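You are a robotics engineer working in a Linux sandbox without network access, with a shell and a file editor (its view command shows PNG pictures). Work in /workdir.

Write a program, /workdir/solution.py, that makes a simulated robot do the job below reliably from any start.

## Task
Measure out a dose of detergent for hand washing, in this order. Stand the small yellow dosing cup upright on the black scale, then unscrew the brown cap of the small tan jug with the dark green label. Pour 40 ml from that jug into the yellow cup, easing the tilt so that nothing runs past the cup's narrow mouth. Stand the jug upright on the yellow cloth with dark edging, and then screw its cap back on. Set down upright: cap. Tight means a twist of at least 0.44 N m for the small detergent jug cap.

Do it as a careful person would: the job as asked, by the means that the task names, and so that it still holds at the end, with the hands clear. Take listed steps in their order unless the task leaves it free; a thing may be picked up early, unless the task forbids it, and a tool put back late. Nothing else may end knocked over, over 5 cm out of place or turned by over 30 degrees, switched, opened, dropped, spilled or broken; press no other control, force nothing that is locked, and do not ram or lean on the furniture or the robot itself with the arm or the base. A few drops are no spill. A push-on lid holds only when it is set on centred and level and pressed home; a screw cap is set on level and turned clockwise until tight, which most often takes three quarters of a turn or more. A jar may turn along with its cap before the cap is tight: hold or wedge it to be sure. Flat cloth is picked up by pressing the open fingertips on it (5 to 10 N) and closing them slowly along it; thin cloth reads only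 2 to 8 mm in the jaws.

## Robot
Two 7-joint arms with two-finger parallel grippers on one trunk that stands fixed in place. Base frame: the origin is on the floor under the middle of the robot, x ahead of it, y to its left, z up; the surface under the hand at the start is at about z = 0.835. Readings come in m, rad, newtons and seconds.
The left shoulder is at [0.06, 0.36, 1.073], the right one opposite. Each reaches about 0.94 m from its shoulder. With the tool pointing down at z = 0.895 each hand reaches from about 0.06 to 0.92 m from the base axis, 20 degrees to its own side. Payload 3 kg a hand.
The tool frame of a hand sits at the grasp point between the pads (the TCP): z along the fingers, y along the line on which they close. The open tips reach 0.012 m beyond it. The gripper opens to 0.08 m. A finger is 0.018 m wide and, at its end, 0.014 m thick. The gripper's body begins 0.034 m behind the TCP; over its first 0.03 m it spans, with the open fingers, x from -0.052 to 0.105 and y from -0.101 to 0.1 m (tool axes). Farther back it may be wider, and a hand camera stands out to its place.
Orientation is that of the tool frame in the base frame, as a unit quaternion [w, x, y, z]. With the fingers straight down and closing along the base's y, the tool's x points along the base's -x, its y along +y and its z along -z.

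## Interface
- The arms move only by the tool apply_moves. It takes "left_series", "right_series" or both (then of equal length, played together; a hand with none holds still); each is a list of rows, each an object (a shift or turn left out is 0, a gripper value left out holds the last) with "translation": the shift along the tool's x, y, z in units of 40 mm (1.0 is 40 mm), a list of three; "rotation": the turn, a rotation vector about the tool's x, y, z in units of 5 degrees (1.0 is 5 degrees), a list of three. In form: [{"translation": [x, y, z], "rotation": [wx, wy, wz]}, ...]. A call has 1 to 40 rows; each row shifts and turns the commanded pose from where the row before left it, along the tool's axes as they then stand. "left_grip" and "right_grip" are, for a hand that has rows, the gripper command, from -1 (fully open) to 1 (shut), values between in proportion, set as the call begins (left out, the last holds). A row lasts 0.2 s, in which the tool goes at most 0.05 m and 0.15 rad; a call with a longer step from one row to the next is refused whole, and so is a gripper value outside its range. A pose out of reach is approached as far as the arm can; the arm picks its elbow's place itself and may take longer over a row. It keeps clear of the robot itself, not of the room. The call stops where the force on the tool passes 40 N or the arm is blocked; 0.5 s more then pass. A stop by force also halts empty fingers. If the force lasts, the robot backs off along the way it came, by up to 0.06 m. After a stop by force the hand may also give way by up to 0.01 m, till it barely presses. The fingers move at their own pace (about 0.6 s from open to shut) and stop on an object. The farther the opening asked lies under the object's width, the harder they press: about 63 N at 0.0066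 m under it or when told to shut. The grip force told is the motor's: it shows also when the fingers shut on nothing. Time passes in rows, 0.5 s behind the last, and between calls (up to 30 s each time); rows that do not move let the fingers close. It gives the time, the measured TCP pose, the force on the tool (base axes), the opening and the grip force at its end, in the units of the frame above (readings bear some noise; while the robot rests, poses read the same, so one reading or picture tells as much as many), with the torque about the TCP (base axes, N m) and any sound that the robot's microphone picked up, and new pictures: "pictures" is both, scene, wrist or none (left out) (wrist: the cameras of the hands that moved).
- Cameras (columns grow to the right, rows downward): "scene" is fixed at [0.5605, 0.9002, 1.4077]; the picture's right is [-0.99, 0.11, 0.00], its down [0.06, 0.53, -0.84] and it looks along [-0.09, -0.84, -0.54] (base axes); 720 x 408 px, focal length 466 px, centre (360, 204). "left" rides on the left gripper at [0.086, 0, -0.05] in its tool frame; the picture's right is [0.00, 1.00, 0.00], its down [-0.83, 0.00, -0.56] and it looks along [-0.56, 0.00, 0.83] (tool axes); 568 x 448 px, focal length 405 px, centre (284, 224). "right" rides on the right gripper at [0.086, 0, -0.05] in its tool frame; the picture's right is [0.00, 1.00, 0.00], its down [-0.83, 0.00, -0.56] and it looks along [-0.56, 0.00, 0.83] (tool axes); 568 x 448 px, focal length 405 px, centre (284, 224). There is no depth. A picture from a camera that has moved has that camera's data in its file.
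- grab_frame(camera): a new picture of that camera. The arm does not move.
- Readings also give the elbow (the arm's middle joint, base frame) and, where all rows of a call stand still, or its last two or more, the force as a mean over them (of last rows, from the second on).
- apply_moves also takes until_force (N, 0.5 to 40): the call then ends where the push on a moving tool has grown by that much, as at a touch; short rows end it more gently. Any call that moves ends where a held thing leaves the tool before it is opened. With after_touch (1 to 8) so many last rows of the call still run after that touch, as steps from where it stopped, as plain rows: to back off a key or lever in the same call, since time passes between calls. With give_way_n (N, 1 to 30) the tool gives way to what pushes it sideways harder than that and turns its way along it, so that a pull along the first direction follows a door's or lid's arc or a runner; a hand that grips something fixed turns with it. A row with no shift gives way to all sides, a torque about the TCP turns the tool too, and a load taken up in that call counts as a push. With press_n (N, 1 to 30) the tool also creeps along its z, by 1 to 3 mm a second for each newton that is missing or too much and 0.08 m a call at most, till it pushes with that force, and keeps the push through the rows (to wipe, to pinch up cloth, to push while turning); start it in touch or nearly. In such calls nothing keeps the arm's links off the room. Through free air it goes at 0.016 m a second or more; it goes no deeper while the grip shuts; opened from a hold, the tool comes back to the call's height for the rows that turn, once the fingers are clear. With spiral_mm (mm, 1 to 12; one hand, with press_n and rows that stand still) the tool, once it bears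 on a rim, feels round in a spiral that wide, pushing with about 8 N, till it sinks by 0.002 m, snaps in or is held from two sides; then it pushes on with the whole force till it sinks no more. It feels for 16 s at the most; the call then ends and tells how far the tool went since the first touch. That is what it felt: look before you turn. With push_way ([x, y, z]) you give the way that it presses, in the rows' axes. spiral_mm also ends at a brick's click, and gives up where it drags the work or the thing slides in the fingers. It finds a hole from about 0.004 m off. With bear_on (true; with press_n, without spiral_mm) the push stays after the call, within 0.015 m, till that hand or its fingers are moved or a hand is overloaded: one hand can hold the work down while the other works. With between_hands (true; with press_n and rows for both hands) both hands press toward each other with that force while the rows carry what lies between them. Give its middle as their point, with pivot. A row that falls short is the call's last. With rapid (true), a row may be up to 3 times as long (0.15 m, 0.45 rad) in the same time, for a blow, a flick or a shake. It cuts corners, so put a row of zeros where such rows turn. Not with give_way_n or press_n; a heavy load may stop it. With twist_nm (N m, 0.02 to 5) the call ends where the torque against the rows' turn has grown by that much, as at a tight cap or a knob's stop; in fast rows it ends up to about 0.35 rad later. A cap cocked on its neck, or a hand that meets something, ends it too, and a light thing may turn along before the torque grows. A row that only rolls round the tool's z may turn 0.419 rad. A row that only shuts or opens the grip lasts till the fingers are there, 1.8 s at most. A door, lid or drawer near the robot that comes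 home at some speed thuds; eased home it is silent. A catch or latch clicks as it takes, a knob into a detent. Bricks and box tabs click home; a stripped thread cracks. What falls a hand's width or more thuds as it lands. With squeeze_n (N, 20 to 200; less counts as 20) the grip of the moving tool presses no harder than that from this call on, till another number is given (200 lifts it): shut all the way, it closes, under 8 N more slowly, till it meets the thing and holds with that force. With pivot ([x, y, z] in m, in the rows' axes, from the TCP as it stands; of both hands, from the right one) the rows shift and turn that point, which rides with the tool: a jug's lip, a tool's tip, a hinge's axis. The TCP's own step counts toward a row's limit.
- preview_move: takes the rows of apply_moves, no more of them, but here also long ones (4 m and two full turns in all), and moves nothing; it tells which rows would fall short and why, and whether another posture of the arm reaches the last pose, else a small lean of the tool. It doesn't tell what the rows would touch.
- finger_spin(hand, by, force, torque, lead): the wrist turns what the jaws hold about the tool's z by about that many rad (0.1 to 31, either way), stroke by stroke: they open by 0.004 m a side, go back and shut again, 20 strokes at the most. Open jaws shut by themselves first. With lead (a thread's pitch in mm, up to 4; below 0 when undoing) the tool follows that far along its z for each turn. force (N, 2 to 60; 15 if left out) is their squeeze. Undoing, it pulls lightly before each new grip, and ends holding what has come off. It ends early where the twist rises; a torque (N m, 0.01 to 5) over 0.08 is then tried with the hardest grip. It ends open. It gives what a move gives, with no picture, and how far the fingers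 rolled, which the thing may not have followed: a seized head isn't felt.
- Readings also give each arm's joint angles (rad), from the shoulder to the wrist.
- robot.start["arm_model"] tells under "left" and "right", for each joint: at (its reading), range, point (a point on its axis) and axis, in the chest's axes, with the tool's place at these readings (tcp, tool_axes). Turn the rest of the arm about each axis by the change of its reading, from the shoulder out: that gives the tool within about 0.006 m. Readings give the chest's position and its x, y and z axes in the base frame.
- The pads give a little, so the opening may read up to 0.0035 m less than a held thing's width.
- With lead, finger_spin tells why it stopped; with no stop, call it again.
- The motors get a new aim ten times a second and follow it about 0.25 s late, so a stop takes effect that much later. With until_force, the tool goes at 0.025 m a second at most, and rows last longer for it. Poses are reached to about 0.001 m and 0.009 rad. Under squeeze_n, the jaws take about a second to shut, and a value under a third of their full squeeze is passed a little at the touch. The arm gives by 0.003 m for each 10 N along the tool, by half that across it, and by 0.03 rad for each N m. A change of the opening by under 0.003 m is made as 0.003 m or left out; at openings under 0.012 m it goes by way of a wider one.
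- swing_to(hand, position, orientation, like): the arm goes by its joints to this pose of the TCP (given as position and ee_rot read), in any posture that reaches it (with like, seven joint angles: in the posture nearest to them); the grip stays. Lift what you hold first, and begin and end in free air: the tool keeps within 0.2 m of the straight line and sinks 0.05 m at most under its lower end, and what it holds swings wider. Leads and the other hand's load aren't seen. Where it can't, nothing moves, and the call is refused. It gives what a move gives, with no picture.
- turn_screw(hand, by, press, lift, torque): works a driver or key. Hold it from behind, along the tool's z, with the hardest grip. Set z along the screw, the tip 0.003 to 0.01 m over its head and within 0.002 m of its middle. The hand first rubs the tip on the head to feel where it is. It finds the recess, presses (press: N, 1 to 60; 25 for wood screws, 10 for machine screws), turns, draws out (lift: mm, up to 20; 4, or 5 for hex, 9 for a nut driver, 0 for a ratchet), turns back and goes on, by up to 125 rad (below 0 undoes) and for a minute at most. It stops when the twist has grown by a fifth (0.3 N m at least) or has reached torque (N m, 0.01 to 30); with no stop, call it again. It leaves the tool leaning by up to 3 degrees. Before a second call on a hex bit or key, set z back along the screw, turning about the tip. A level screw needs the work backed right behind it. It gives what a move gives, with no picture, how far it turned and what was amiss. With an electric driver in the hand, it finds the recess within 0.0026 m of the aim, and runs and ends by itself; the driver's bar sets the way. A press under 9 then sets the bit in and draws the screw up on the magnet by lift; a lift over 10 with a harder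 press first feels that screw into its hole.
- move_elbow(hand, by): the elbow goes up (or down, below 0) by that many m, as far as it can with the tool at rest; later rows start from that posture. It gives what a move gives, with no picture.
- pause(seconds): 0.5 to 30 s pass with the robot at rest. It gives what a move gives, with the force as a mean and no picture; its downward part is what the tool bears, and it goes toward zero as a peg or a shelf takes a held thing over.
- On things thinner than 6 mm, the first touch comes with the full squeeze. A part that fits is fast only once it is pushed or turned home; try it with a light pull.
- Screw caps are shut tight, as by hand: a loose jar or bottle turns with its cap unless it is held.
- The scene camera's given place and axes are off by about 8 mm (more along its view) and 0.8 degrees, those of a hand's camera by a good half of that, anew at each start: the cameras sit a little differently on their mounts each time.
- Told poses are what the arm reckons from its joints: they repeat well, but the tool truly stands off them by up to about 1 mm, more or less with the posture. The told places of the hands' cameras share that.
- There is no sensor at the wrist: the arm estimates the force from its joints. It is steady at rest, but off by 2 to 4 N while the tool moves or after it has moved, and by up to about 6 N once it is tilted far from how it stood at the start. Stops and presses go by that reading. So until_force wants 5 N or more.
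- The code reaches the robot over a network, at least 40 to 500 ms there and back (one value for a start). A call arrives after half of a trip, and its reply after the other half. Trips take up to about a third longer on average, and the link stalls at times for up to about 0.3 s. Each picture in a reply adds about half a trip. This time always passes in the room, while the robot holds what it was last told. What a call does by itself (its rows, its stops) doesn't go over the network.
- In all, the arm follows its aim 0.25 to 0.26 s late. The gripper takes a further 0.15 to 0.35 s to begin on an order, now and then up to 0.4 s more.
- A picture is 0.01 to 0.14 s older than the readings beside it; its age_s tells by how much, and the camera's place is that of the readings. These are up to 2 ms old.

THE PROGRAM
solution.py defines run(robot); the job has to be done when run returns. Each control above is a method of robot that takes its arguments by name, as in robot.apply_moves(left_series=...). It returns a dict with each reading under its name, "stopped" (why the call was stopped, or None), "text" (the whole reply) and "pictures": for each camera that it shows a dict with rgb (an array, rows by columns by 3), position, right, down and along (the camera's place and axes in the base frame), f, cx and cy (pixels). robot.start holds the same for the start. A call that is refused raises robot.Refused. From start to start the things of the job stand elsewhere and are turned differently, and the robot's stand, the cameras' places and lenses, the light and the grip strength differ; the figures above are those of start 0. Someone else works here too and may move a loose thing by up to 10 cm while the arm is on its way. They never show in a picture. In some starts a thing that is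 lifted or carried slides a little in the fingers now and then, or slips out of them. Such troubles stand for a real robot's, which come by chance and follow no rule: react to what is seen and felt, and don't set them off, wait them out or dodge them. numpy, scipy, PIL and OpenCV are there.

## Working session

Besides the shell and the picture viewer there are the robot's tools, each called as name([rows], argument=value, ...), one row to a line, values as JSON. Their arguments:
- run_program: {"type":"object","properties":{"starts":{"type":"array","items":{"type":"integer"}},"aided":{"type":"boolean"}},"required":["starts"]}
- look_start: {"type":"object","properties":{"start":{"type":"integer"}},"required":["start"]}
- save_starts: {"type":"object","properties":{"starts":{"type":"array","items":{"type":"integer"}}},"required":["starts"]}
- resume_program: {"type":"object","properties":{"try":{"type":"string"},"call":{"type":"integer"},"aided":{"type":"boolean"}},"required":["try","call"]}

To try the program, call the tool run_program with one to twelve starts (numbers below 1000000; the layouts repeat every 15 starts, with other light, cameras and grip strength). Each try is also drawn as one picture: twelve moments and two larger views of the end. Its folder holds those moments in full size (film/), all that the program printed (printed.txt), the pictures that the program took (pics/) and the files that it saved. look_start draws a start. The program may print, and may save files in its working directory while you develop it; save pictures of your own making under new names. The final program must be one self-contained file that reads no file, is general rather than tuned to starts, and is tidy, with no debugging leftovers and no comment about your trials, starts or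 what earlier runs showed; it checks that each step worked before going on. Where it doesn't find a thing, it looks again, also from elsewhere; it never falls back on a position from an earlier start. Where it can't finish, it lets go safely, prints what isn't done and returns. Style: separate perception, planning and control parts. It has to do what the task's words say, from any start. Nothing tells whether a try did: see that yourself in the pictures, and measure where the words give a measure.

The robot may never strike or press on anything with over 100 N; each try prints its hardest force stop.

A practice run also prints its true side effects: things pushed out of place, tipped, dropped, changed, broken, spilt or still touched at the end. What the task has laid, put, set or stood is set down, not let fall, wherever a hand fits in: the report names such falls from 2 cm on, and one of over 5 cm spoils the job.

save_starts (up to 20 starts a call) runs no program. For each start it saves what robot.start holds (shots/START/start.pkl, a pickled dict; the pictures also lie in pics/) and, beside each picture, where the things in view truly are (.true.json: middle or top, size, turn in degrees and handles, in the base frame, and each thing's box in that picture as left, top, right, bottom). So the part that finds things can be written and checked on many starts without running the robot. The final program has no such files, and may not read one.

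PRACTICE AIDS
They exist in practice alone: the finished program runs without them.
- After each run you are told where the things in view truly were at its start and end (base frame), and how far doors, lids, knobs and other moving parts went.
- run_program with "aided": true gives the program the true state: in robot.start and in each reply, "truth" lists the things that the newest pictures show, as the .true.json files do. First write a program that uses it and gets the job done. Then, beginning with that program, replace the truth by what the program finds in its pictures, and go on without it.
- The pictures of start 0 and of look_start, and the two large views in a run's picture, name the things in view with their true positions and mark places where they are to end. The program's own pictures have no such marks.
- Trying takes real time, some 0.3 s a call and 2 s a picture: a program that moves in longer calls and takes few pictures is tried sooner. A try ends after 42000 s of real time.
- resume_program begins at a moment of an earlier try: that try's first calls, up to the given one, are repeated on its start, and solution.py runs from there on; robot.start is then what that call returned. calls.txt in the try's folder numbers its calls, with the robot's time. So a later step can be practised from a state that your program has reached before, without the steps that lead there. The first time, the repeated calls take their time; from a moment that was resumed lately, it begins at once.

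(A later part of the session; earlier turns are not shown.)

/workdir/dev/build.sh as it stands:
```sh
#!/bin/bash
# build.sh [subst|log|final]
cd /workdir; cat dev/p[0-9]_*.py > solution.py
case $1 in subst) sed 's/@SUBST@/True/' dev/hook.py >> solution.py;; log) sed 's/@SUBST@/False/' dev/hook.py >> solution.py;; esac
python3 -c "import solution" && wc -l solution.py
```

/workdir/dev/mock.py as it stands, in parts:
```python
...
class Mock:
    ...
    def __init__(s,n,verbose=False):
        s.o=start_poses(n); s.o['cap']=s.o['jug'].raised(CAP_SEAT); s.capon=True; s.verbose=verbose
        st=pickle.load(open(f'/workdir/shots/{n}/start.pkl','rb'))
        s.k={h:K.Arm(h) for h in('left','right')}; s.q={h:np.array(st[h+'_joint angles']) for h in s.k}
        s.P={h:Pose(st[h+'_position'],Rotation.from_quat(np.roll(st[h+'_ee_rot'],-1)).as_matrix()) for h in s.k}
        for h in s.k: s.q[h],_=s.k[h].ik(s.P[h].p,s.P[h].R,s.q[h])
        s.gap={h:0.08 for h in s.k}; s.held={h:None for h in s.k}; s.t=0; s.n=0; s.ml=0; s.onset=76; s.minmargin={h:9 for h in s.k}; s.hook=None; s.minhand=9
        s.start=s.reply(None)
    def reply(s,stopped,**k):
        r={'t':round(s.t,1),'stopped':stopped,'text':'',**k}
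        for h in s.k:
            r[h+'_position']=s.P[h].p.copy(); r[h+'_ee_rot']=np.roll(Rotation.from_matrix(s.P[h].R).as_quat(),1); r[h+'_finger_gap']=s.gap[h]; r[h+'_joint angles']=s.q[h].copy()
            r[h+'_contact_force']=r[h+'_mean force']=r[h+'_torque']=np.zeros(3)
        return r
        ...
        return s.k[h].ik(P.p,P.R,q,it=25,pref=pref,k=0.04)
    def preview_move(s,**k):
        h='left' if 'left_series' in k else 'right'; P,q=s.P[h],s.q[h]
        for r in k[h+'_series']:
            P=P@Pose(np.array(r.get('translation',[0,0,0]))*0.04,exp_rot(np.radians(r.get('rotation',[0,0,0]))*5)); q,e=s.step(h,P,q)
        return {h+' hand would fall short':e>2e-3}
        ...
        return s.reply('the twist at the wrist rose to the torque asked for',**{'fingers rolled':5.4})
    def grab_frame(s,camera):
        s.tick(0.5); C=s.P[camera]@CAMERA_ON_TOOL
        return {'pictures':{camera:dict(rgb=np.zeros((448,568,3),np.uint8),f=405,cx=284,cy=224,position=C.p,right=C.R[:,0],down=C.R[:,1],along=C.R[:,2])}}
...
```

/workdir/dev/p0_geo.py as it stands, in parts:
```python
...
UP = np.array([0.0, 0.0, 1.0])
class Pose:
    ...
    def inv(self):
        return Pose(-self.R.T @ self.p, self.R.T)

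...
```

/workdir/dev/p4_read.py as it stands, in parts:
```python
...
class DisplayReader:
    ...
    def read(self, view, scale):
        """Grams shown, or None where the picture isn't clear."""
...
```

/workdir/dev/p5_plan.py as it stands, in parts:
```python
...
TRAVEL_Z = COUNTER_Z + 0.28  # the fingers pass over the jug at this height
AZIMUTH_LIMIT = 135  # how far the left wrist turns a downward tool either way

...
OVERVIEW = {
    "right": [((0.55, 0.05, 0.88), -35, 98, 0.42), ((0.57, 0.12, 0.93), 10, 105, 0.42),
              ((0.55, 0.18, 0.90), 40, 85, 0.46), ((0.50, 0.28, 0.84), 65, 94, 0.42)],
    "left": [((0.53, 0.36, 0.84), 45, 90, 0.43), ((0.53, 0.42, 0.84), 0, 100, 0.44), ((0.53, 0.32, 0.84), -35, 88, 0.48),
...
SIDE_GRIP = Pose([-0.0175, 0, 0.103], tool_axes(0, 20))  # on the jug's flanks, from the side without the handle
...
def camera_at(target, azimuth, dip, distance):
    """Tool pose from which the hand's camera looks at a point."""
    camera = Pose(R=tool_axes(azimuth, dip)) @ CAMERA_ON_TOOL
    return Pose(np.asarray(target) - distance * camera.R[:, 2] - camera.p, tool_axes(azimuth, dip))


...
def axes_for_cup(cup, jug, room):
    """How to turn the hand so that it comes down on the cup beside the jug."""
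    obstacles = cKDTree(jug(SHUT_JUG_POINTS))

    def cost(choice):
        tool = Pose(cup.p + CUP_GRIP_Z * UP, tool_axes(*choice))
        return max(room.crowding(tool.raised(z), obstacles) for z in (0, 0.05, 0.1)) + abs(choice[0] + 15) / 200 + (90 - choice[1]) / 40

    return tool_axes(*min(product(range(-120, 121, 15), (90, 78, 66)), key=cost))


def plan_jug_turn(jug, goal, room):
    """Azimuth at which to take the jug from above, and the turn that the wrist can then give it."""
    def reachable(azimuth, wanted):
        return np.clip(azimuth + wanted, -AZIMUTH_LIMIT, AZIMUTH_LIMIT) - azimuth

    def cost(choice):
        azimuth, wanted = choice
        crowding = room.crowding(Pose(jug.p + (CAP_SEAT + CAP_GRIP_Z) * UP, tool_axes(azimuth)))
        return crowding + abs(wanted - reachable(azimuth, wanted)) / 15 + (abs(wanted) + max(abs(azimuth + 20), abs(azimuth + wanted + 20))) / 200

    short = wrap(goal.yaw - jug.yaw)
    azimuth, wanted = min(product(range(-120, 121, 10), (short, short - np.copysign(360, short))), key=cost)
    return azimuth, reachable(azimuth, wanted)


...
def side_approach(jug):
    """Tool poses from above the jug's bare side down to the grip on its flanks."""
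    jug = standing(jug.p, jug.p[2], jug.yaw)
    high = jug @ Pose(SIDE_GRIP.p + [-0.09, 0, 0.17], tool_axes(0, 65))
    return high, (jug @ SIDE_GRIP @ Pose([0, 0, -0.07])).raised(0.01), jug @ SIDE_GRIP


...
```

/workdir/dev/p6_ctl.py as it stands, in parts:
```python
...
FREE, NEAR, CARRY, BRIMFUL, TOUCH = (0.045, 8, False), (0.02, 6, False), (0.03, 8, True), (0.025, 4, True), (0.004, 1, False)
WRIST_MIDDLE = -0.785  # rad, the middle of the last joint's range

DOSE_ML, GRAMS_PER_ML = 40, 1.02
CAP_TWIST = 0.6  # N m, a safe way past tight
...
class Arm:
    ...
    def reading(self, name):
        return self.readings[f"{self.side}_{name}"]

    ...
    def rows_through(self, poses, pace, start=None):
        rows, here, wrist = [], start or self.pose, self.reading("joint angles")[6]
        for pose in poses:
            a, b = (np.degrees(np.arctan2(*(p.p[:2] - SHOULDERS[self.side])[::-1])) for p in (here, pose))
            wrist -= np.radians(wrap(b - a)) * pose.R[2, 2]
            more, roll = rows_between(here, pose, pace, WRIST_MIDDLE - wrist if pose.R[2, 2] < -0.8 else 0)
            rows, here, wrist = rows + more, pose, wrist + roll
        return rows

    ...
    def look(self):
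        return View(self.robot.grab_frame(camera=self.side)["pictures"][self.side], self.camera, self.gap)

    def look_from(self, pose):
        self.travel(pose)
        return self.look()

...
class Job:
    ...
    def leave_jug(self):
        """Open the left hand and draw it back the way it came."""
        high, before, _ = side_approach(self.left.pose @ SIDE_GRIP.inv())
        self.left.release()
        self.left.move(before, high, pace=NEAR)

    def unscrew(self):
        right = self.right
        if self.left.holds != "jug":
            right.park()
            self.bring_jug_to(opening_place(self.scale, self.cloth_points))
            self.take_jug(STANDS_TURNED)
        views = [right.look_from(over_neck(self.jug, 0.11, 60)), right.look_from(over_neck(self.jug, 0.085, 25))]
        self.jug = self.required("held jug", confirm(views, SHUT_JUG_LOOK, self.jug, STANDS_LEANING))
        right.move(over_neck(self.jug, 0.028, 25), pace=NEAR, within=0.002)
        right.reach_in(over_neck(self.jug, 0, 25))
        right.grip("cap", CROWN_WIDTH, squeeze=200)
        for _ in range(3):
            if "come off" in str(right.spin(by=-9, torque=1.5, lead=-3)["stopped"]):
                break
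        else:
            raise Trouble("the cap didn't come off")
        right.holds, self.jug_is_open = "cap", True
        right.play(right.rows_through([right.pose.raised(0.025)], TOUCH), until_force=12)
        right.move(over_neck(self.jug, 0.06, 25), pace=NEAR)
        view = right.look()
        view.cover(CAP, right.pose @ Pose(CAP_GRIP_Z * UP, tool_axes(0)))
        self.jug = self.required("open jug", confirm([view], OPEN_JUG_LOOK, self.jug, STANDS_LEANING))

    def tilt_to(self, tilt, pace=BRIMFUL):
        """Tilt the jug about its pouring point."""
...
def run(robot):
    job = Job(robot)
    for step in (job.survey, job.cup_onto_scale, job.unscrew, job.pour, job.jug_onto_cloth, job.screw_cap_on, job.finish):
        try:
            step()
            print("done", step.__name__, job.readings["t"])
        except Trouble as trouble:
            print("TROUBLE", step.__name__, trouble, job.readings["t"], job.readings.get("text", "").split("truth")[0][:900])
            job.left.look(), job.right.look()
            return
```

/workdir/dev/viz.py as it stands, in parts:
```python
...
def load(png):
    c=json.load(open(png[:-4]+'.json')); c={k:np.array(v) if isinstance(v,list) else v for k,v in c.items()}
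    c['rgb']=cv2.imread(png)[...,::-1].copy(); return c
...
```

```bash
cd /workdir/dev; python3 - <<'EOF'
p='/workdir/dev/p6_ctl.py'; s=open(p).read()
s=s.replace('''        rows, here, wrist = [], start or self.pose, self.reading("joint angles")[6]
''','''        """Rows along straight lines, rolled whichever way round keeps the wrist nearest its middle."""
        rows, here = [], start or self.pose
        wrist = WRIST_SENSE[self.side] * (self.reading("joint angles")[6] - WRIST_MIDDLE)
''')
s=s.replace("WRIST_MIDDLE - wrist if pose","-wrist if pose")
s=s.replace("the middle of the last joint's range\n","the middle of the last joint's range\nWRIST_SENSE = {\"left\": -1, \"right\": 1}  # how that joint runs as the tool rolls\n")
s=s.replace('''        high, before, _ = side_approach(self.left.pose @ SIDE_GRIP.inv())
''','''        high, before, _ = side_approach(self.left.pose @ SIDE_GRIP.inv())
''')
s=s.replace('''        right.look()
        self.leave_jug()
        right.look_from(camera_at(self.jug(0.12 * UP), 10, 70, 0.34))
''','''        right.look()
        right.look_from(camera_at(self.jug(0.12 * UP), 40, 60, 0.3))
        self.leave_jug()
        right.look()
''')
open(p,'w').write(s)
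p='/workdir/dev/p5_plan.py'; s=open(p).read()
s=s.replace("AZIMUTH_LIMIT = 135  # how far the left wrist turns a downward tool either way","LEFT_AZIMUTHS = (-190, 75)  # how far the left wrist turns a downward tool")
s=s.replace("np.clip(azimuth + wanted, -AZIMUTH_LIMIT, AZIMUTH_LIMIT)","np.clip(azimuth + wanted, *LEFT_AZIMUTHS)")
s=s.replace("product(range(-120, 121, 15), (90, 78, 66))","product(range(-150, 76, 15), (90, 78, 66))")
s=s.replace("product(range(-120, 121, 10), (short","product(range(-170, 71, 10), (short")
s=s.replace("max(abs(azimuth + 20), abs(azimuth + wanted + 20))","max(abs(azimuth + 45), abs(azimuth + wanted + 45))")
s=s.replace("((0.55, 0.18, 0.90), 40, 85, 0.46)","((0.54, 0.17, 0.90), 40, 85, 0.44)")
open(p,'w').write(s)
EOF
time python3 mock.py 0 1 2 3 4 5 6 7 8 9 10 11 12 13 14 2>&1 | cut -c1-220
```

```text
== start 0
   MOCK short right 0.004 [0.5  0.11 1.26] [0.8 0.7 0.  0.6 0.2 2.1 0.7] ['survey:159', 'overview:151']
   MOCK short right 0.004 [0.5  0.11 1.26] [0.7 0.8 0.1 0.4 0.1 2.2 0.7] ['survey:159', 'overview:151']
   MOCK short right 0.004 [0.5  0.11 1.26] [0.7 0.7 0.1 0.6 0.1 2.1 0.7] ['survey:159', 'overview:151']
   end t 308 calls 138 ml 39.2 capon True margins {'left': np.float64(0.4), 'right': np.float64(0.26)} hands 0.05 jug-cloth [-0.01   0.016  0.01 ]
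== start 1
   MOCK short right 0.004 [0.5  0.11 1.26] [0.8 0.7 0.  0.6 0.2 2.1 0.7] ['survey:159', 'overview:151']
   MOCK short right 0.004 [0.5  0.11 1.26] [0.7 0.8 0.1 0.4 0.1 2.2 0.7] ['survey:159', 'overview:151']
   MOCK short right 0.004 [0.5  0.11 1.26] [0.7 0.7 0.1 0.6 0.1 2.1 0.7] ['survey:159', 'overview:151']
   end t 306 calls 138 ml 39.2 capon True margins {'left': np.float64(0.24), 'right': np.float64(0.24)} hands 0.046 jug-cloth [-0.01   0.016  0.01 ]
== start 2
   MOCK short right 0.004 [0.5  0.11 1.26] [0.8 0.7 0.  0.6 0.2 2.1 0.7] ['survey:159', 'overview:151']
   MOCK short right 0.004 [0.5  0.11 1.26] [0.7 0.8 0.1 0.4 0.1 2.2 0.7] ['survey:159', 'overview:151']
   MOCK short right 0.004 [0.5  0.11 1.26] [0.7 0.7 0.1 0.6 0.1 2.1 0.7] ['survey:159', 'overview:151']
   end t 304 calls 138 ml 39.2 capon True margins {'left': np.float64(0.2), 'right': np.float64(0.28)} hands 0.046 jug-cloth [-0.01   0.016  0.01 ]
== start 3
   MOCK short right 0.004 [0.5  0.11 1.26] [0.8 0.7 0.  0.6 0.2 2.1 0.7] ['survey:159', 'overview:151']
   MOCK short right 0.004 [0.5  0.11 1.26] [0.7 0.8 0.1 0.4 0.1 2.2 0.7] ['survey:159', 'overview:151']
   MOCK short right 0.004 [0.5  0.11 1.26] [0.7 0.7 0.1 0.6 0.1 2.1 0.7] ['survey:159', 'overview:151']
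   end t 303 calls 138 ml 39.2 capon True margins {'left': np.float64(0.54), 'right': np.float64(0.28)} hands 0.046 jug-cloth [-0.01   0.016  0.01 ]
== start 4
   MOCK short right 0.004 [0.5  0.11 1.26] [0.8 0.7 0.  0.6 0.2 2.1 0.7] ['survey:159', 'overview:151']
   MOCK short right 0.004 [0.5  0.11 1.26] [0.7 0.8 0.1 0.4 0.1 2.2 0.7] ['survey:159', 'overview:151']
   MOCK short right 0.004 [0.5  0.11 1.26] [0.7 0.7 0.1 0.6 0.1 2.1 0.7] ['survey:159', 'overview:151']
   end t 304 calls 138 ml 39.2 capon True margins {'left': np.float64(0.24), 'right': np.float64(0.24)} hands 0.046 jug-cloth [-0.01   0.016  0.01 ]
== start 5
   MOCK short right 0.004 [0.5  0.11 1.26] [0.8 0.7 0.  0.6 0.2 2.1 0.7] ['survey:159', 'overview:151']
   MOCK short right 0.004 [0.5  0.11 1.26] [0.7 0.8 0.1 0.4 0.1 2.2 0.7] ['survey:159', 'overview:151']
   MOCK short right 0.004 [0.5  0.11 1.26] [0.7 0.7 0.1 0.6 0.1 2.1 0.7] ['survey:159', 'overview:151']
   end t 305 calls 138 ml 39.2 capon True margins {'left': np.float64(0.4), 'right': np.float64(0.28)} hands 0.046 jug-cloth [-0.01   0.016  0.01 ]
== start 6
   MOCK short right 0.004 [0.5  0.11 1.26] [0.8 0.7 0.  0.6 0.2 2.1 0.7] ['survey:159', 'overview:151']
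   MOCK short right 0.004 [0.5  0.11 1.26] [0.7 0.8 0.1 0.4 0.1 2.2 0.7] ['survey:159', 'overview:151']
   MOCK short right 0.004 [0.5  0.11 1.26] [0.7 0.7 0.1 0.6 0.1 2.1 0.7] ['survey:159', 'overview:151']
   end t 306 calls 138 ml 39.2 capon True margins {'left': np.float64(0.41), 'right': np.float64(0.26)} hands 0.046 jug-cloth [-0.01   0.016  0.01 ]
== start 7
   MOCK short right 0.004 [0.5  0.11 1.26] [0.8 0.7 0.  0.6 0.2 2.1 0.7] ['survey:159', 'overview:151']
   MOCK short right 0.004 [0.5  0.11 1.26] [0.7 0.8 0.1 0.4 0.1 2.2 0.7] ['survey:159', 'overview:151']
   MOCK short right 0.004 [0.5  0.11 1.26] [0.7 0.7 0.1 0.6 0.1 2.1 0.7] ['survey:159', 'overview:151']
   end t 303 calls 138 ml 39.2 capon True margins {'left': np.float64(0.25), 'right': np.float64(0.28)} hands 0.046 jug-cloth [-0.01   0.016  0.01 ]
== start 8
   MOCK short right 0.004 [0.5  0.11 1.26] [0.8 0.7 0.  0.6 0.2 2.1 0.7] ['survey:159', 'overview:151']
   MOCK short right 0.004 [0.5  0.11 1.26] [0.7 0.8 0.1 0.4 0.1 2.2 0.7] ['survey:159', 'overview:151']
   MOCK short right 0.004 [0.5  0.11 1.26] [0.7 0.7 0.1 0.6 0.1 2.1 0.7] ['survey:159', 'overview:151']
   end t 309 calls 138 ml 39.2 capon True margins {'left': np.float64(0.37), 'right': np.float64(0.28)} hands 0.046 jug-cloth [-0.01   0.016  0.01 ]
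== start 9
   MOCK short right 0.004 [0.5  0.11 1.26] [0.8 0.7 0.  0.6 0.2 2.1 0.7] ['survey:159', 'overview:151']
   MOCK short right 0.004 [0.5  0.11 1.26] [0.7 0.8 0.1 0.4 0.1 2.2 0.7] ['survey:159', 'overview:151']
   MOCK short right 0.004 [0.5  0.11 1.26] [0.7 0.7 0.1 0.6 0.1 2.1 0.7] ['survey:159', 'overview:151']
   end t 300 calls 138 ml 39.2 capon True margins {'left': np.float64(0.2), 'right': np.float64(0.28)} hands 0.046 jug-cloth [-0.01   0.016  0.01 ]
== start 10
   MOCK short right 0.004 [0.5  0.11 1.26] [0.8 0.7 0.  0.6 0.2 2.1 0.7] ['survey:159', 'overview:151']
   MOCK short right 0.004 [0.5  0.11 1.26] [0.7 0.8 0.1 0.4 0.1 2.2 0.7] ['survey:159', 'overview:151']
   MOCK short right 0.004 [0.5  0.11 1.26] [0.7 0.7 0.1 0.6 0.1 2.1 0.7] ['survey:159', 'overview:151']
   end t 300 calls 138 ml 39.2 capon True margins {'left': np.float64(0.41), 'right': np.float64(0.28)} hands 0.046 jug-cloth [-0.01   0.016  0.01 ]
== start 11
   MOCK short right 0.004 [0.5  0.11 1.26] [0.8 0.7 0.  0.6 0.2 2.1 0.7] ['survey:159', 'overview:151']
   MOCK short right 0.004 [0.5  0.11 1.26] [0.7 0.8 0.1 0.4 0.1 2.2 0.7] ['survey:159', 'overview:151']
   MOCK short right 0.004 [0.5  0.11 1.26] [0.7 0.7 0.1 0.6 0.1 2.1 0.7] ['survey:159', 'overview:151']
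   end t 303 calls 138 ml 39.2 capon True margins {'left': np.float64(0.26), 'right': np.float64(0.28)} hands 0.046 jug-cloth [-0.01   0.016  0.01 ]
== start 12
   MOCK short right 0.004 [0.5  0.11 1.26] [0.8 0.7 0.  0.6 0.2 2.1 0.7] ['survey:159', 'overview:151']
   MOCK short right 0.004 [0.5  0.11 1.26] [0.7 0.8 0.1 0.4 0.1 2.2 0.7] ['survey:159', 'overview:151']
   MOCK short right 0.004 [0.5  0.11 1.26] [0.7 0.7 0.1 0.6 0.1 2.1 0.7] ['survey:159', 'overview:151']
   end t 304 calls 138 ml 39.2 capon True margins {'left': np.float64(0.32), 'right': np.float64(0.28)} hands 0.046 jug-cloth [-0.01   0.016  0.01 ]
== start 13
   MOCK short right 0.004 [0.5  0.11 1.26] [0.8 0.7 0.  0.6 0.2 2.1 0.7] ['survey:159', 'overview:151']
   MOCK short right 0.004 [0.5  0.11 1.26] [0.7 0.8 0.1 0.4 0.1 2.2 0.7] ['survey:159', 'overview:151']
   MOCK short right 0.004 [0.5  0.11 1.26] [0.7 0.7 0.1 0.6 0.1 2.1 0.7] ['survey:159', 'overview:151']
   end t 306 calls 138 ml 39.2 capon True margins {'left': np.float64(0.24), 'right': np.float64(0.26)} hands 0.046 jug-cloth [-0.01   0.016  0.01 ]
== start 14
   MOCK short right 0.004 [0.5  0.11 1.26] [0.8 0.7 0.  0.6 0.2 2.1 0.7] ['survey:159', 'overview:151']
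   MOCK short right 0.004 [0.5  0.11 1.26] [0.7 0.8 0.1 0.4 0.1 2.2 0.7] ['survey:159', 'overview:151']
   MOCK short right 0.004 [0.5  0.11 1.26] [0.7 0.7 0.1 0.6 0.1 2.1 0.7] ['survey:159', 'overview:151']
   end t 305 calls 138 ml 39.2 capon True margins {'left': np.float64(0.41), 'right': np.float64(0.28)} hands 0.046 jug-cloth [-0.01   0.016  0.01 ]
real	0m51.279s
user	0m51.039s
sys	0m0.123s
```

```bash
cd /workdir/dev; sed -i 's/((0.54, 0.17, 0.90), 40, 85, 0.44)/((0.53, 0.16, 0.89), 40, 85, 0.44)/; s/((0.57, 0.12, 0.93), 10, 105, 0.42)/((0.56, 0.11, 0.92), 10, 103, 0.42)/' p5_plan.py; python3 mock.py 0 | cut -c1-200
sed -i 's/print("TROUBLE", step.__name__, trouble, job.readings\["t"\], job.readings.get("text", "").split("truth")\[0\]\[:900\])/print("TROUBLE", step.__name__, trouble, job.readings["t"])/' p6_ctl.py; ./build.sh subst
```

```text
== start 0
   end t 306 calls 136 ml 39.2 capon True margins {'left': np.float64(0.4), 'right': np.float64(0.26)} hands 0.05 jug-cloth [-0.01   0.016  0.01 ]
1217 solution.py
```

run_program(starts=[0,2,4,13], aided=true)

```text
start 0: the program ran to its end; ended at 133 s after 66 calls; force stops 0; side effects: small detergent/cap tipped; small detergent is still touched; picture: runs/013_start0/film.png
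truly, at the start (base frame, m): dosing cap middle [0.57, 0.273, 0.864], turned -93.0 degrees; powder scale pan top [0.548, 0.4, 0.853], turned -90.0 degrees; small detergent jug middle [0.655, 0.091, 0.923], turned 173.0 degrees; microfibre cloth middle [0.551, -0.02, 0.844], its own corners [[0.499, -0.071, 0.838], [0.665, -0.044, 0.841], [0.605, 0.051, 0.839], [0.441, 0.03, 0.838]], 45% lying open; hair oil bottle middle [0.814, -0.085, 1.251], turned -93.0 degrees; small detergent jug cap middle [0.673, 0.089, 1.019], turned 173.0 degrees; spray bottle trigger middle [0.833, 0.085, 1.06], turned to -0.0 degrees (shut 0.0, open 20.0); powder scale middle [0.53, 0.4, 0.844], turned -90.0 degrees; hand wash bottle pump middle [0.79, 0.435, 0.996], slid to -0.0 (shut 0.0, open 0.013); powder scale tare button middle [0.444, 0.345, 0.854], slid to -0.0 (shut 0.0, open 0.002); spray can middle [0.522, -0.192, 0.895], turned 70.0 degrees; spray bottle middle [0.82, 0.12, 0.97], turned 110.0 degrees; penlight battery middle [0.718, 0.537, 0.842], turned 9.0 degrees; penlight battery middle [0.71, 0.57, 0.842], turned 4.0 degrees; wax tin middle [0.72, 0.36, 0.848], turned -90.0 degrees; hand wash bottle middle [0.8, 0.435, 0.902], turned -90.0 degrees
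truly, at the end (base frame, m): dosing cap middle [0.547, 0.403, 0.882], turned -90.0 degrees; powder scale pan top [0.548, 0.4, 0.853], turned -90.0 degrees; small detergent jug middle [0.534, 0.399, 1.011], turned -111.0 degrees; microfibre cloth middle [0.551, -0.02, 0.844], its own corners [[0.499, -0.071, 0.838], [0.665, -0.044, 0.841], [0.605, 0.051, 0.839], [0.439, 0.029, 0.838]], 46% lying open; small detergent jug cap middle [0.416, 0.033, 0.852], turned -29.0 degrees; powder scale middle [0.53, 0.4, 0.844], turned -90.0 degrees; hand wash bottle pump middle [0.79, 0.435, 0.996], slid to -0.0 (shut 0.0, open 0.013); wax tin middle [0.744, 0.23, 0.848], turned -90.0 degrees; hand wash bottle middle [0.8, 0.435, 0.902], turned -90.0 degrees; wax tin middle [0.732, 0.295, 0.848], turned -90.0 degrees; spray can middle [0.522, -0.192, 0.895], turned 70.0 degrees; spray can cap middle [0.522, -0.192, 0.968], turned 70.0 degrees; spray bottle middle [0.82, 0.12, 0.97], turned 110.0 degrees; wax warmer dial middle [0.829, 0.32, 0.885], turned to 0.0 degrees (shut 0.0, open 120.0); battery charger middle [0.84, 0.53, 0.85], turned -90.0 degrees; wax warmer lid middle [0.929, 0.32, 0.959], turned to -0.0 degrees (shut 0.0, open 105.0)
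truly, parts that move: spray bottle trigger turns from 0 (shut) to 20 (open) degrees: -0 at the start, -0 to -0 on the way, -0 at the end; hand wash bottle pump slides from 0 (shut) to 13 (open) mm: -0 at the start, -0 to -0 on the way, -0 at the end; powder scale tare button slides from 0 (shut) to 2 (open) mm: -0 at the start, -0 to -0 on the way, -0 at the end; face mist nozzle slides from 0 (shut) to 4 (open) mm: -0 at the start, -0 to -0 on the way, -0 at the end; wax warmer dial turns from 0 (shut) to 120 (open) degrees: 0 at the start, 0 to 0 on the way, 0 at the end; wax warmer lid turns from 0 (shut) to 105 (open) degrees: -0 at the start, -0 to -0 on the way, -0 at the end
   find SCALE_LOOK v 8 ([1.8, 1.9, 0.0], -0.2, 'lean', 0.0) true [0.445 0.4   0.835] 0 0
   find CUP_LOOK v 8 ([2.2, 1.8, 0.0], 0.0, 'lean', 0.0) true [0.57  0.273 0.835] 0 0
done survey 22.6
   confirm CUP_LOOK v 9 ([2.8, -0.1, 0.0], 0.0, 'lean', 0.0) true [0.57  0.273 0.835] 0 0
   confirm CUP_LOOK v 10 ([3.3, 0.1, 0.0], 0.0, 'lean', 0.0) true [0.57  0.273 0.835] 0 0
   confirm CUP_LOOK v 11 ([2.8, 1.7, 0.0], 0.0, 'lean', 0.0) true [0.547 0.403 0.853] 0 0
done cup_onto_scale 44.2
   confirm SHUT_JUG_LOOK v 16 ([2.8, 2.5, 2.0], -0.7, 'lean', 2.0) true [0.484 0.149 0.835] -90 0
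  call 58 finger_spin 112.3 it has come off its thread and is still held {}
done unscrew 121.8
  call 64 apply_moves 133.0 stopped in row 16 (right hand): the held thing left the tool; the commanded pose is now the measured one {'heard': 'thud'}
TROUBLE pour the cap slipped out of the right hand 133.0

start 2: the program ran to its end; ended at 42 s after 30 calls; force stops 0; side effects: none; picture: runs/013_start2/film.png
truly, at the start (base frame, m): dosing cap middle [0.422, 0.302, 0.864], turned -6.0 degrees; powder scale pan top [0.498, 0.5, 0.853], turned -90.0 degrees; small detergent jug middle [0.492, 0.195, 0.923], turned 9.0 degrees; microfibre cloth middle [0.501, 0.08, 0.844], its own corners [[0.449, 0.029, 0.838], [0.615, 0.056, 0.841], [0.555, 0.151, 0.839], [0.391, 0.13, 0.838]], 45% lying open; small detergent jug cap middle [0.474, 0.192, 1.019], turned 9.0 degrees; spray can cap middle [0.472, -0.092, 0.968], turned 70.0 degrees; face mist nozzle middle [0.472, -0.092, 0.964], slid to -0.0 (shut 0.0, open 0.004); powder scale tare button middle [0.394, 0.445, 0.854], slid to -0.0 (shut 0.0, open 0.002); powder scale middle [0.48, 0.5, 0.844], turned -90.0 degrees; spray can middle [0.472, -0.092, 0.895], turned 70.0 degrees; detergent jug cap middle [0.427, -0.262, 1.076], turned -97.0 degrees; hand wash bottle pump middle [0.74, 0.535, 0.996], slid to -0.0 (shut 0.0, open 0.013); wax tin middle [0.67, 0.46, 0.848], turned -90.0 degrees; wax tin middle [0.682, 0.395, 0.848], turned -90.0 degrees; sponge middle [0.64, 0.3, 0.851]
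truly, at the end (base frame, m): dosing cap middle [0.448, 0.363, 0.864], turned -137.0 degrees; powder scale pan top [0.498, 0.5, 0.853], turned -90.0 degrees; small detergent jug middle [0.492, 0.195, 0.923], turned 9.0 degrees; microfibre cloth middle [0.501, 0.08, 0.844], its own corners [[0.449, 0.029, 0.838], [0.615, 0.056, 0.841], [0.555, 0.151, 0.839], [0.391, 0.13, 0.838]], 45% lying open; powder scale middle [0.48, 0.5, 0.844], turned -90.0 degrees; powder scale tare button middle [0.394, 0.445, 0.854], slid to -0.0 (shut 0.0, open 0.002); detergent jug cap middle [0.427, -0.262, 1.076], turned -97.0 degrees; wax tin middle [0.67, 0.46, 0.848], turned -90.0 degrees; wax tin middle [0.682, 0.395, 0.848], turned -90.0 degrees; sponge middle [0.64, 0.3, 0.851]; wax tin middle [0.694, 0.33, 0.848], turned -90.0 degrees; small detergent jug cap middle [0.474, 0.192, 1.019], turned 9.0 degrees; spray can cap middle [0.472, -0.092, 0.968], turned 70.0 degrees; face mist nozzle middle [0.472, -0.092, 0.964], slid to -0.0 (shut 0.0, open 0.004); hand wash bottle middle [0.75, 0.535, 0.902], turned -90.0 degrees; hand wash bottle pump middle [0.74, 0.535, 0.996], slid to -0.0 (shut 0.0, open 0.013)
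truly, parts that move: face mist nozzle slides from 0 (shut) to 4 (open) mm: -0 at the start, -0 to -0 on the way, -0 at the end; powder scale tare button slides from 0 (shut) to 2 (open) mm: -0 at the start, -0 to -0 on the way, -0 at the end; hand wash bottle pump slides from 0 (shut) to 13 (open) mm: -0 at the start, -0 to -0 on the way, -0 at the end; electric toothbrush power button slides from 0 (shut) to 2 (open) mm: -0 at the start, -0 to -0 on the way, -0 at the end; spray bottle trigger turns from 0 (shut) to 20 (open) degrees: -0 at the start, -0 to -0 on the way, -0 at the end
done survey 23.6
  call 28 apply_moves 41.4 stopped in row 9 (left hand): the held thing left the tool; the commanded pose is now the measured one {}
TROUBLE cup_onto_scale the cup slipped out of the left hand 41.4

start 4: the program ran to its end; ended at 141 s after 75 calls; force stops 0; side effects: small detergent tipped; small detergent is still touched; picture: runs/013_start4/film.png
truly, at the start (base frame, m): dosing cap middle [0.532, 0.301, 0.864], turned -29.0 degrees; powder scale pan top [0.498, 0.45, 0.853], turned -90.0 degrees; small detergent jug middle [0.414, 0.148, 0.923], turned -164.0 degrees; microfibre cloth middle [0.501, 0.03, 0.844], its own corners [[0.449, -0.021, 0.838], [0.615, 0.006, 0.841], [0.555, 0.101, 0.839], [0.391, 0.08, 0.838]], 45% lying open; hair oil bottle middle [0.764, -0.035, 1.251], turned -93.0 degrees; cleansing oil bottle middle [0.765, 0.038, 1.261], turned -95.0 degrees; spray bottle trigger middle [0.783, 0.135, 1.06], turned to -0.0 degrees (shut 0.0, open 20.0); small detergent jug cap middle [0.432, 0.153, 1.019], turned -164.0 degrees; hand wash bottle pump middle [0.74, 0.485, 0.996], slid to -0.0 (shut 0.0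, open 0.013); powder scale middle [0.48, 0.45, 0.844], turned -90.0 degrees; spray bottle middle [0.77, 0.17, 0.97], turned 110.0 degrees; electric toothbrush head middle [0.722, 0.74, 1.053], turned to -40.0 degrees (shut -40.0, open 40.0); powder scale tare button middle [0.394, 0.395, 0.854], slid to -0.0 (shut 0.0, open 0.002); soap bar middle [0.75, 0.075, 0.848], turned -10.0 degrees; hand wash bottle middle [0.75, 0.485, 0.902], turned -90.0 degrees; wax tin middle [0.67, 0.41, 0.848], turned -90.0 degrees
truly, at the end (base frame, m): dosing cap middle [0.496, 0.451, 0.882], turned -29.0 degrees; powder scale pan top [0.498, 0.45, 0.853], turned -90.0 degrees; small detergent jug middle [0.459, 0.48, 0.96], turned -116.0 degrees; microfibre cloth middle [0.501, 0.03, 0.844], its own corners [[0.449, -0.021, 0.838], [0.615, 0.006, 0.841], [0.555, 0.101, 0.839], [0.391, 0.08, 0.838]], 45% lying open; small detergent jug cap middle [0.427, 0.18, 0.856], turned 100.0 degrees; powder scale middle [0.48, 0.45, 0.844], turned -90.0 degrees; sponge middle [0.64, 0.25, 0.851]; wax tin middle [0.67, 0.41, 0.848], turned -90.0 degrees; penlight battery middle [0.668, 0.587, 0.842], turned 9.0 degrees; penlight battery middle [0.66, 0.62, 0.842], turned 4.0 degrees; hand wash bottle pump middle [0.74, 0.485, 0.996], slid to -0.0 (shut 0.0, open 0.013); penlight battery middle [0.668, 0.653, 0.842], turned -1.0 degrees; hand wash bottle middle [0.75, 0.485, 0.902], turned -90.0 degrees; wax tin middle [0.682, 0.345, 0.848], turned -90.0 degrees; penlight battery middle [0.66, 0.684, 0.842], turned -6.0 degrees; wax tin middle [0.694, 0.28, 0.848], turned -90.0 degrees
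truly, parts that move: spray bottle trigger turns from 0 (shut) to 20 (open) degrees: -0 at the start, -0 to -0 on the way, -0 at the end; hand wash bottle pump slides from 0 (shut) to 13 (open) mm: -0 at the start, -0 to -0 on the way, -0 at the end; electric toothbrush head turns from -40 (shut) to 40 (open) degrees: -40 at the start, -40 to -40 on the way, -40 at the end; powder scale tare button slides from 0 (shut) to 2 (open) mm: -0 at the start, -0 to -0 on the way, -0 at the end; electric toothbrush power button slides from 0 (shut) to 2 (open) mm: -0 at the start, -0 to -0 on the way, -0 at the end; face mist nozzle slides from 0 (shut) to 4 (open) mm: -0 at the start, -0 to -0 on the way, -0 at the end; wax warmer dial turns from 0 (shut) to 120 (open) degrees: 0 at the start, 0 to 0 on the way, 0 at the end
done survey 24.2
done cup_onto_scale 46.1
   confirm SHUT_JUG_LOOK v 13 ([-0.1, -3.2, 0.0], -0.7, 'lean', 0.0) true [0.431 0.153 0.835] -164 0
   confirm SHUT_JUG_LOOK v 14 ([-0.6, -3.3, 0.0], -0.9, 'lean', 0.0) true [0.428 0.2   0.835] -83 0
   confirm SHUT_JUG_LOOK v 16 ([-0.2, 2.8, 2.5], -0.3, 'lean', 2.2) true [0.428 0.2   0.835] -84 0
  call 58 finger_spin 110.8 it has come off its thread and is still held {}
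  BAD confirm OPEN_JUG_LOOK v 17 None true [0.427 0.2   0.835] -84 1
done unscrew 121.1
TROUBLE pour the display can't be read 140.7

start 13: the program ran to its end; ended at 146 s after 73 calls; force stops 0; side effects: small detergent tipped; small detergent is still touched; picture: runs/013_start13/film.png
truly, at the start (base frame, m): dosing cap middle [0.424, 0.235, 0.864], turned 109.0 degrees; powder scale pan top [0.548, 0.4, 0.853], turned -90.0 degrees; small detergent jug middle [0.432, 0.132, 0.923], turned -2.0 degrees; microfibre cloth middle [0.551, -0.02, 0.844], its own corners [[0.499, -0.071, 0.838], [0.665, -0.044, 0.841], [0.605, 0.051, 0.839], [0.441, 0.03, 0.838]], 45% lying open; spray can cap middle [0.522, -0.192, 0.968], turned 70.0 degrees; face mist nozzle middle [0.522, -0.192, 0.964], slid to -0.0 (shut 0.0, open 0.004); small detergent jug cap middle [0.414, 0.133, 1.019], turned -2.0 degrees; powder scale middle [0.53, 0.4, 0.844], turned -90.0 degrees; spray can middle [0.522, -0.192, 0.895], turned 70.0 degrees; hand wash bottle pump middle [0.79, 0.435, 0.996], slid to -0.0 (shut 0.0, open 0.013); powder scale tare button middle [0.444, 0.345, 0.854], slid to -0.0 (shut 0.0, open 0.002); penlight battery middle [0.718, 0.537, 0.842], turned 9.0 degrees; penlight battery middle [0.71, 0.57, 0.842], turned 4.0 degrees; wax tin middle [0.72, 0.36, 0.848], turned -90.0 degrees; electric toothbrush power button middle [0.763, 0.69, 0.935], slid to -0.0 (shut 0.0, open 0.002); spray bottle middle [0.82, 0.12, 0.97], turned 110.0 degrees
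truly, at the end (base frame, m): dosing cap middle [0.549, 0.404, 0.882], turned 109.0 degrees; powder scale pan top [0.548, 0.4, 0.853], turned -90.0 degrees; small detergent jug middle [0.511, 0.436, 0.961], turned -117.0 degrees; microfibre cloth middle [0.551, -0.02, 0.844], its own corners [[0.499, -0.071, 0.838], [0.665, -0.044, 0.841], [0.605, 0.051, 0.839], [0.441, 0.03, 0.838]], 45% lying open; powder scale middle [0.53, 0.4, 0.844], turned -90.0 degrees; powder scale tare button middle [0.444, 0.345, 0.854], slid to -0.0 (shut 0.0, open 0.002); penlight battery middle [0.718, 0.537, 0.842], turned 9.0 degrees; wax tin middle [0.72, 0.36, 0.848], turned -90.0 degrees; hand wash bottle pump middle [0.79, 0.435, 0.996], slid to -0.0 (shut 0.0, open 0.013); hand wash bottle middle [0.8, 0.435, 0.902], turned -90.0 degrees; wax tin middle [0.732, 0.295, 0.848], turned -90.0 degrees; small detergent jug cap middle [0.481, 0.132, 0.856], turned 98.0 degrees; sponge middle [0.69, 0.2, 0.851]; wax tin middle [0.744, 0.23, 0.848], turned -90.0 degrees; wax warmer dial middle [0.829, 0.32, 0.885], turned to 0.0 degrees (shut 0.0, open 120.0); battery charger middle [0.84, 0.53, 0.85], turned -90.0 degrees
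truly, parts that move: face mist nozzle slides from 0 (shut) to 4 (open) mm: -0 at the start, -0 to -0 on the way, -0 at the end; hand wash bottle pump slides from 0 (shut) to 13 (open) mm: -0 at the start, -0 to -0 on the way, -0 at the end; powder scale tare button slides from 0 (shut) to 2 (open) mm: -0 at the start, -0 to -0 on the way, -0 at the end; electric toothbrush power button slides from 0 (shut) to 2 (open) mm: -0 at the start, -0 to -0 on the way, -0 at the end; wax warmer dial turns from 0 (shut) to 120 (open) degrees: 0 at the start, 0 to 0 on the way, 0 at the end; wax warmer lid turns from 0 (shut) to 105 (open) degrees: -0 at the start, -0 to -0 on the way, -0 at the end
done survey 24.2
   confirm CUP_LOOK v 11 ([0.9, 2.9, 0.0], 0.0, 'lean', 0.0) true [0.549 0.404 0.853] 0 0
done cup_onto_scale 49.5
   confirm SHUT_JUG_LOOK v 12 ([0.9, 2.7, 0.0], 0.2, 'lean', 0.0) true [0.414 0.133 0.835] -2 0
   confirm SHUT_JUG_LOOK v 16 ([2.5, 1.3, 1.9], -1.0, 'lean', 1.8) true [0.48  0.152 0.835] -85 0
  call 58 finger_spin 111.6 it has come off its thread and is still held {}
  BAD confirm OPEN_JUG_LOOK v 17 None true [0.481 0.152 0.835] -85 0
done unscrew 122.1
TROUBLE pour the right hand stopped 76 mm and 2 degrees short (None) 145.8
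```

View /workdir/runs/013_start0/film.png

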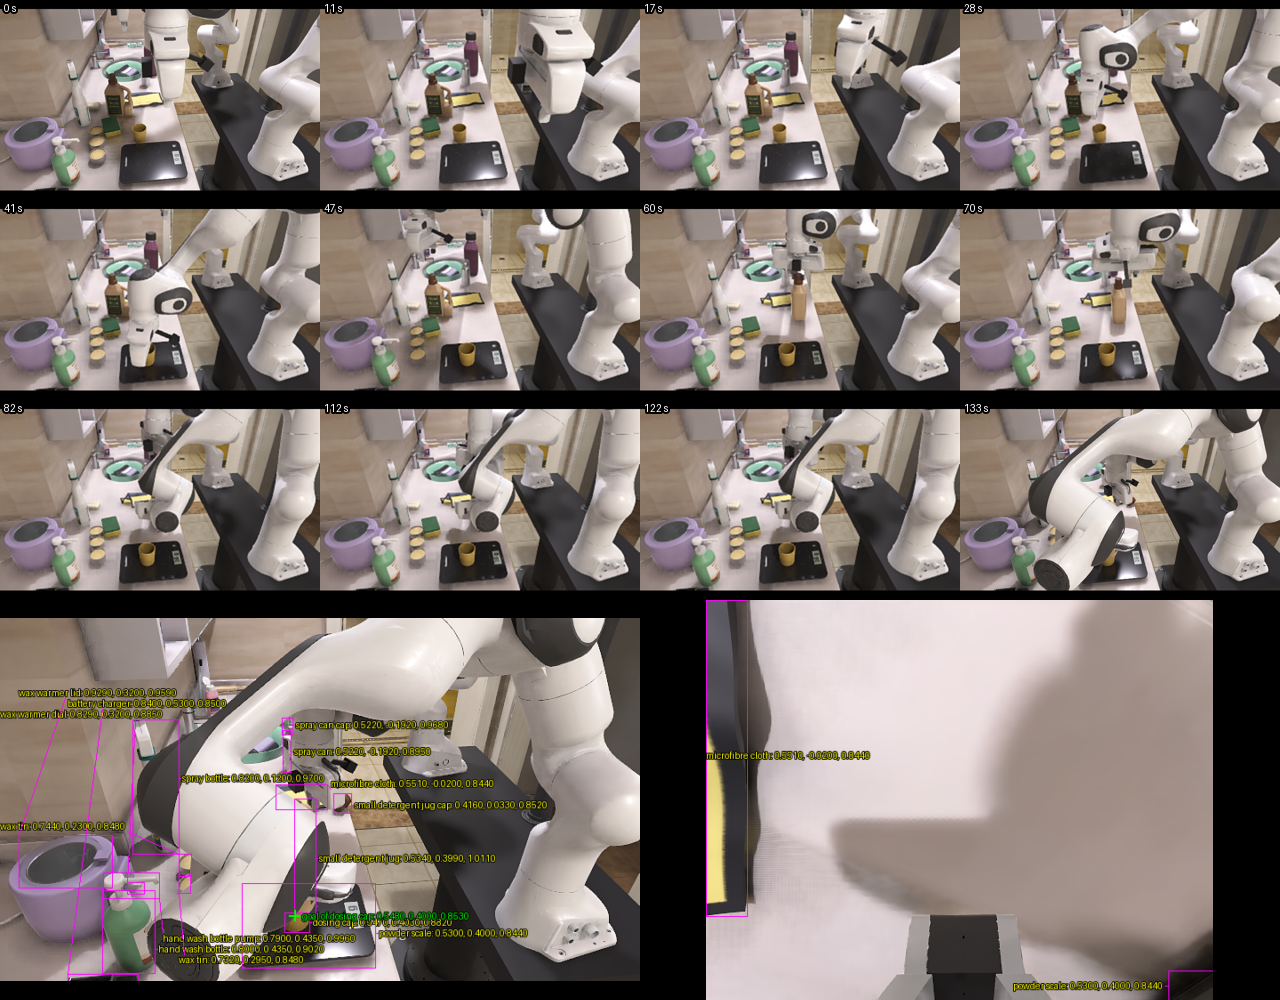

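```bash
cd /workdir; cat > dev/lg.py <<'EOF'
# lg.py run_dir [from] [to] : calls of a try
import pickle,sys,numpy as np
L=pickle.load(open(f'/workdir/runs/{sys.argv[1]}/log.pkl','rb')); a=int(sys.argv[2]) if len(sys.argv)>2 else 0; b=int(sys.argv[3]) if len(sys.argv)>3 else 9999
for n,name,args,r in L['calls']:
    if not a<=n<=b: continue
    h='left' if 'left_series' in args or args.get('hand')=='left' or args.get('camera')=='left' else 'right'
    if name=='grab_frame': print(n,'pic',h,[i for i,v in enumerate(L['views']) if v['call']==n]); continue
    if name=='preview_move': print(n,name,{k:v for k,v in r.items() if 'short' in k}); continue
    print(n,name[:5],{k.replace('left_','L').replace('right_','R').replace('series',''):v for k,v in args.items()},'t',r.get('t'),r.get(h+'_position'),'F',r.get(h+'_contact_force'),'gap',r.get(h+'_finger_gap'),str(r.get('stopped') or '')[:70],r.get('heard',''))
EOF
python3 dev/lg.py 013_start0 56 70; python3 dev/lg.py 013_start2 20 30;  python3 dev/lg.py 013_start13 64 80; ls runs/013_start4/pics
```

```text
56 apply {'R': 8, 'until_force': 8} t 85.5 [0.4837, 0.1495, 1.0314] F [-0.3, -0.5, 0.8] gap 0.0801  
57 apply {'R': 1, 'Rgrip': 1, 'squeeze_n': 200} t 87.1 [0.4837, 0.1495, 1.0315] F [-1.2, -0.8, 3.0] gap 0.0297  
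58 finge {'hand': 'right', 'by': -9, 'force': 60, 'torque': 1.5, 'lead': -3} t 112.3 [0.482, 0.1484, 1.0415] F [0.5, 1.7, 1.7] gap 0.0294 it has come off its thread and is still held 
59 apply {'R': 7, 'until_force': 12} t 114.2 [0.4814, 0.1483, 1.066] F [0.6, -0.9, -0.7] gap 0.0294  
60 apply {'R': 35} t 121.8 [0.4812, 0.1485, 1.0909] F [0.7, -0.6, -0.3] gap 0.0294  
61 pic right [17]
62 apply {'R': 8} t 124.1 [0.4803, -0.002, 1.1009] F [-0.7, 0.2, -2.3] gap 0.0294  
63 apply {'L': 23} t 129.3 [0.5469, 0.4308, 1.0261] F [0.0, -2.8, 0.2] gap 0.0609  
64 apply {'R': 18} t 133.0 [0.4884, 0.1269, 0.9191] F [0.3, -1.2, 0.7] gap 0.0 stopped in row 16 (right hand): the held thing left the tool; the comm thud
65 pic left [18]
66 pic right [19]
20 pic left [8]
21 apply {'L': 9} t 29.7 [0.4218, 0.3021, 0.984] F [-0.5, 1.2, 1.0] gap 0.08  
22 pic left [9]
23 apply {'L': 5} t 31.8 [0.4233, 0.3001, 0.9203] F [-1.1, 0.7, 2.0] gap 0.08  
24 pic left [10]
25 apply {'L': 1} t 33.0 [0.4217, 0.3003, 0.9105] F [-0.4, 0.5, 1.7] gap 0.08  
26 apply {'L': 9, 'until_force': 8} t 35.5 [0.4218, 0.3005, 0.8786] F [-0.1, 1.0, 0.7] gap 0.08  
27 apply {'L': 1, 'Lgrip': 1, 'squeeze_n': 20} t 38.6 [0.4218, 0.3006, 0.8787] F [-0.1, 0.7, 0.7] gap 0.0528  
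28 apply {'L': 13} t 41.4 [0.4726, 0.4357, 0.9131] F [-1.7, 0.0, 1.4] gap 0.041 stopped in row 9 (left hand): the held thing left the tool; the comman 
29 pic left [11]
30 pic right [12]
64 apply {'R': 18} t 134.5 [0.481, 0.133, 0.8872] F [0.6, 0.6, 0.6] gap 0.029  
65 apply {'R': 9, 'until_force': 5} t 136.4 [0.4822, 0.1321, 0.8701] F [0.6, 1.2, 1.0] gap 0.029 stopped in row 7 (right hand): the force on the tool changed by as muc 
66 apply {'R': 1, 'Rgrip': -1} t 137.8 [0.4819, 0.1316, 0.8699] F [0.4, 1.7, 0.8] gap 0.08  
67 apply {'R': 3} t 139.0 [0.4808, 0.1322, 0.9272] F [0.0, 0.3, -1.1] gap 0.08  
68 pic right [18]
69 apply {'L': 14} t 142.5 [0.5302, 0.4574, 0.9856] F [-0.3, -1.5, -5.4] gap 0.0607  
70 preview_move {}
71 apply {'R': 12} t 145.8 [0.4286, 0.3153, 1.1153] F [0.7, 0.2, 0.1] gap 0.08  
72 pic left [19]
73 pic right [20]
000_left.json
000_left.png
000_right.json
000_right.png
000_scene.json
000_scene.png
003_right.json
003_right.png
005_right.json
005_right.png
008_right.json
008_right.png
010_right.json
010_right.png
014_left.json
014_left.png
016_left.json
016_left.png
019_left.json
019_left.png
021_left.json
021_left.png
024_left.json
024_left.png
027_left.json
027_left.png
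029_left.json
029_left.png
040_left.json
040_left.png
043_left.json
043_left.png
045_left.json
045_left.png
057_left.json
057_left.png
064_right.json
064_right.png
067_right.json
067_right.png
077_right.json
077_right.png
086_right.json
086_right.png
092_left.json
092_left.png
093_right.json
093_right.png
```

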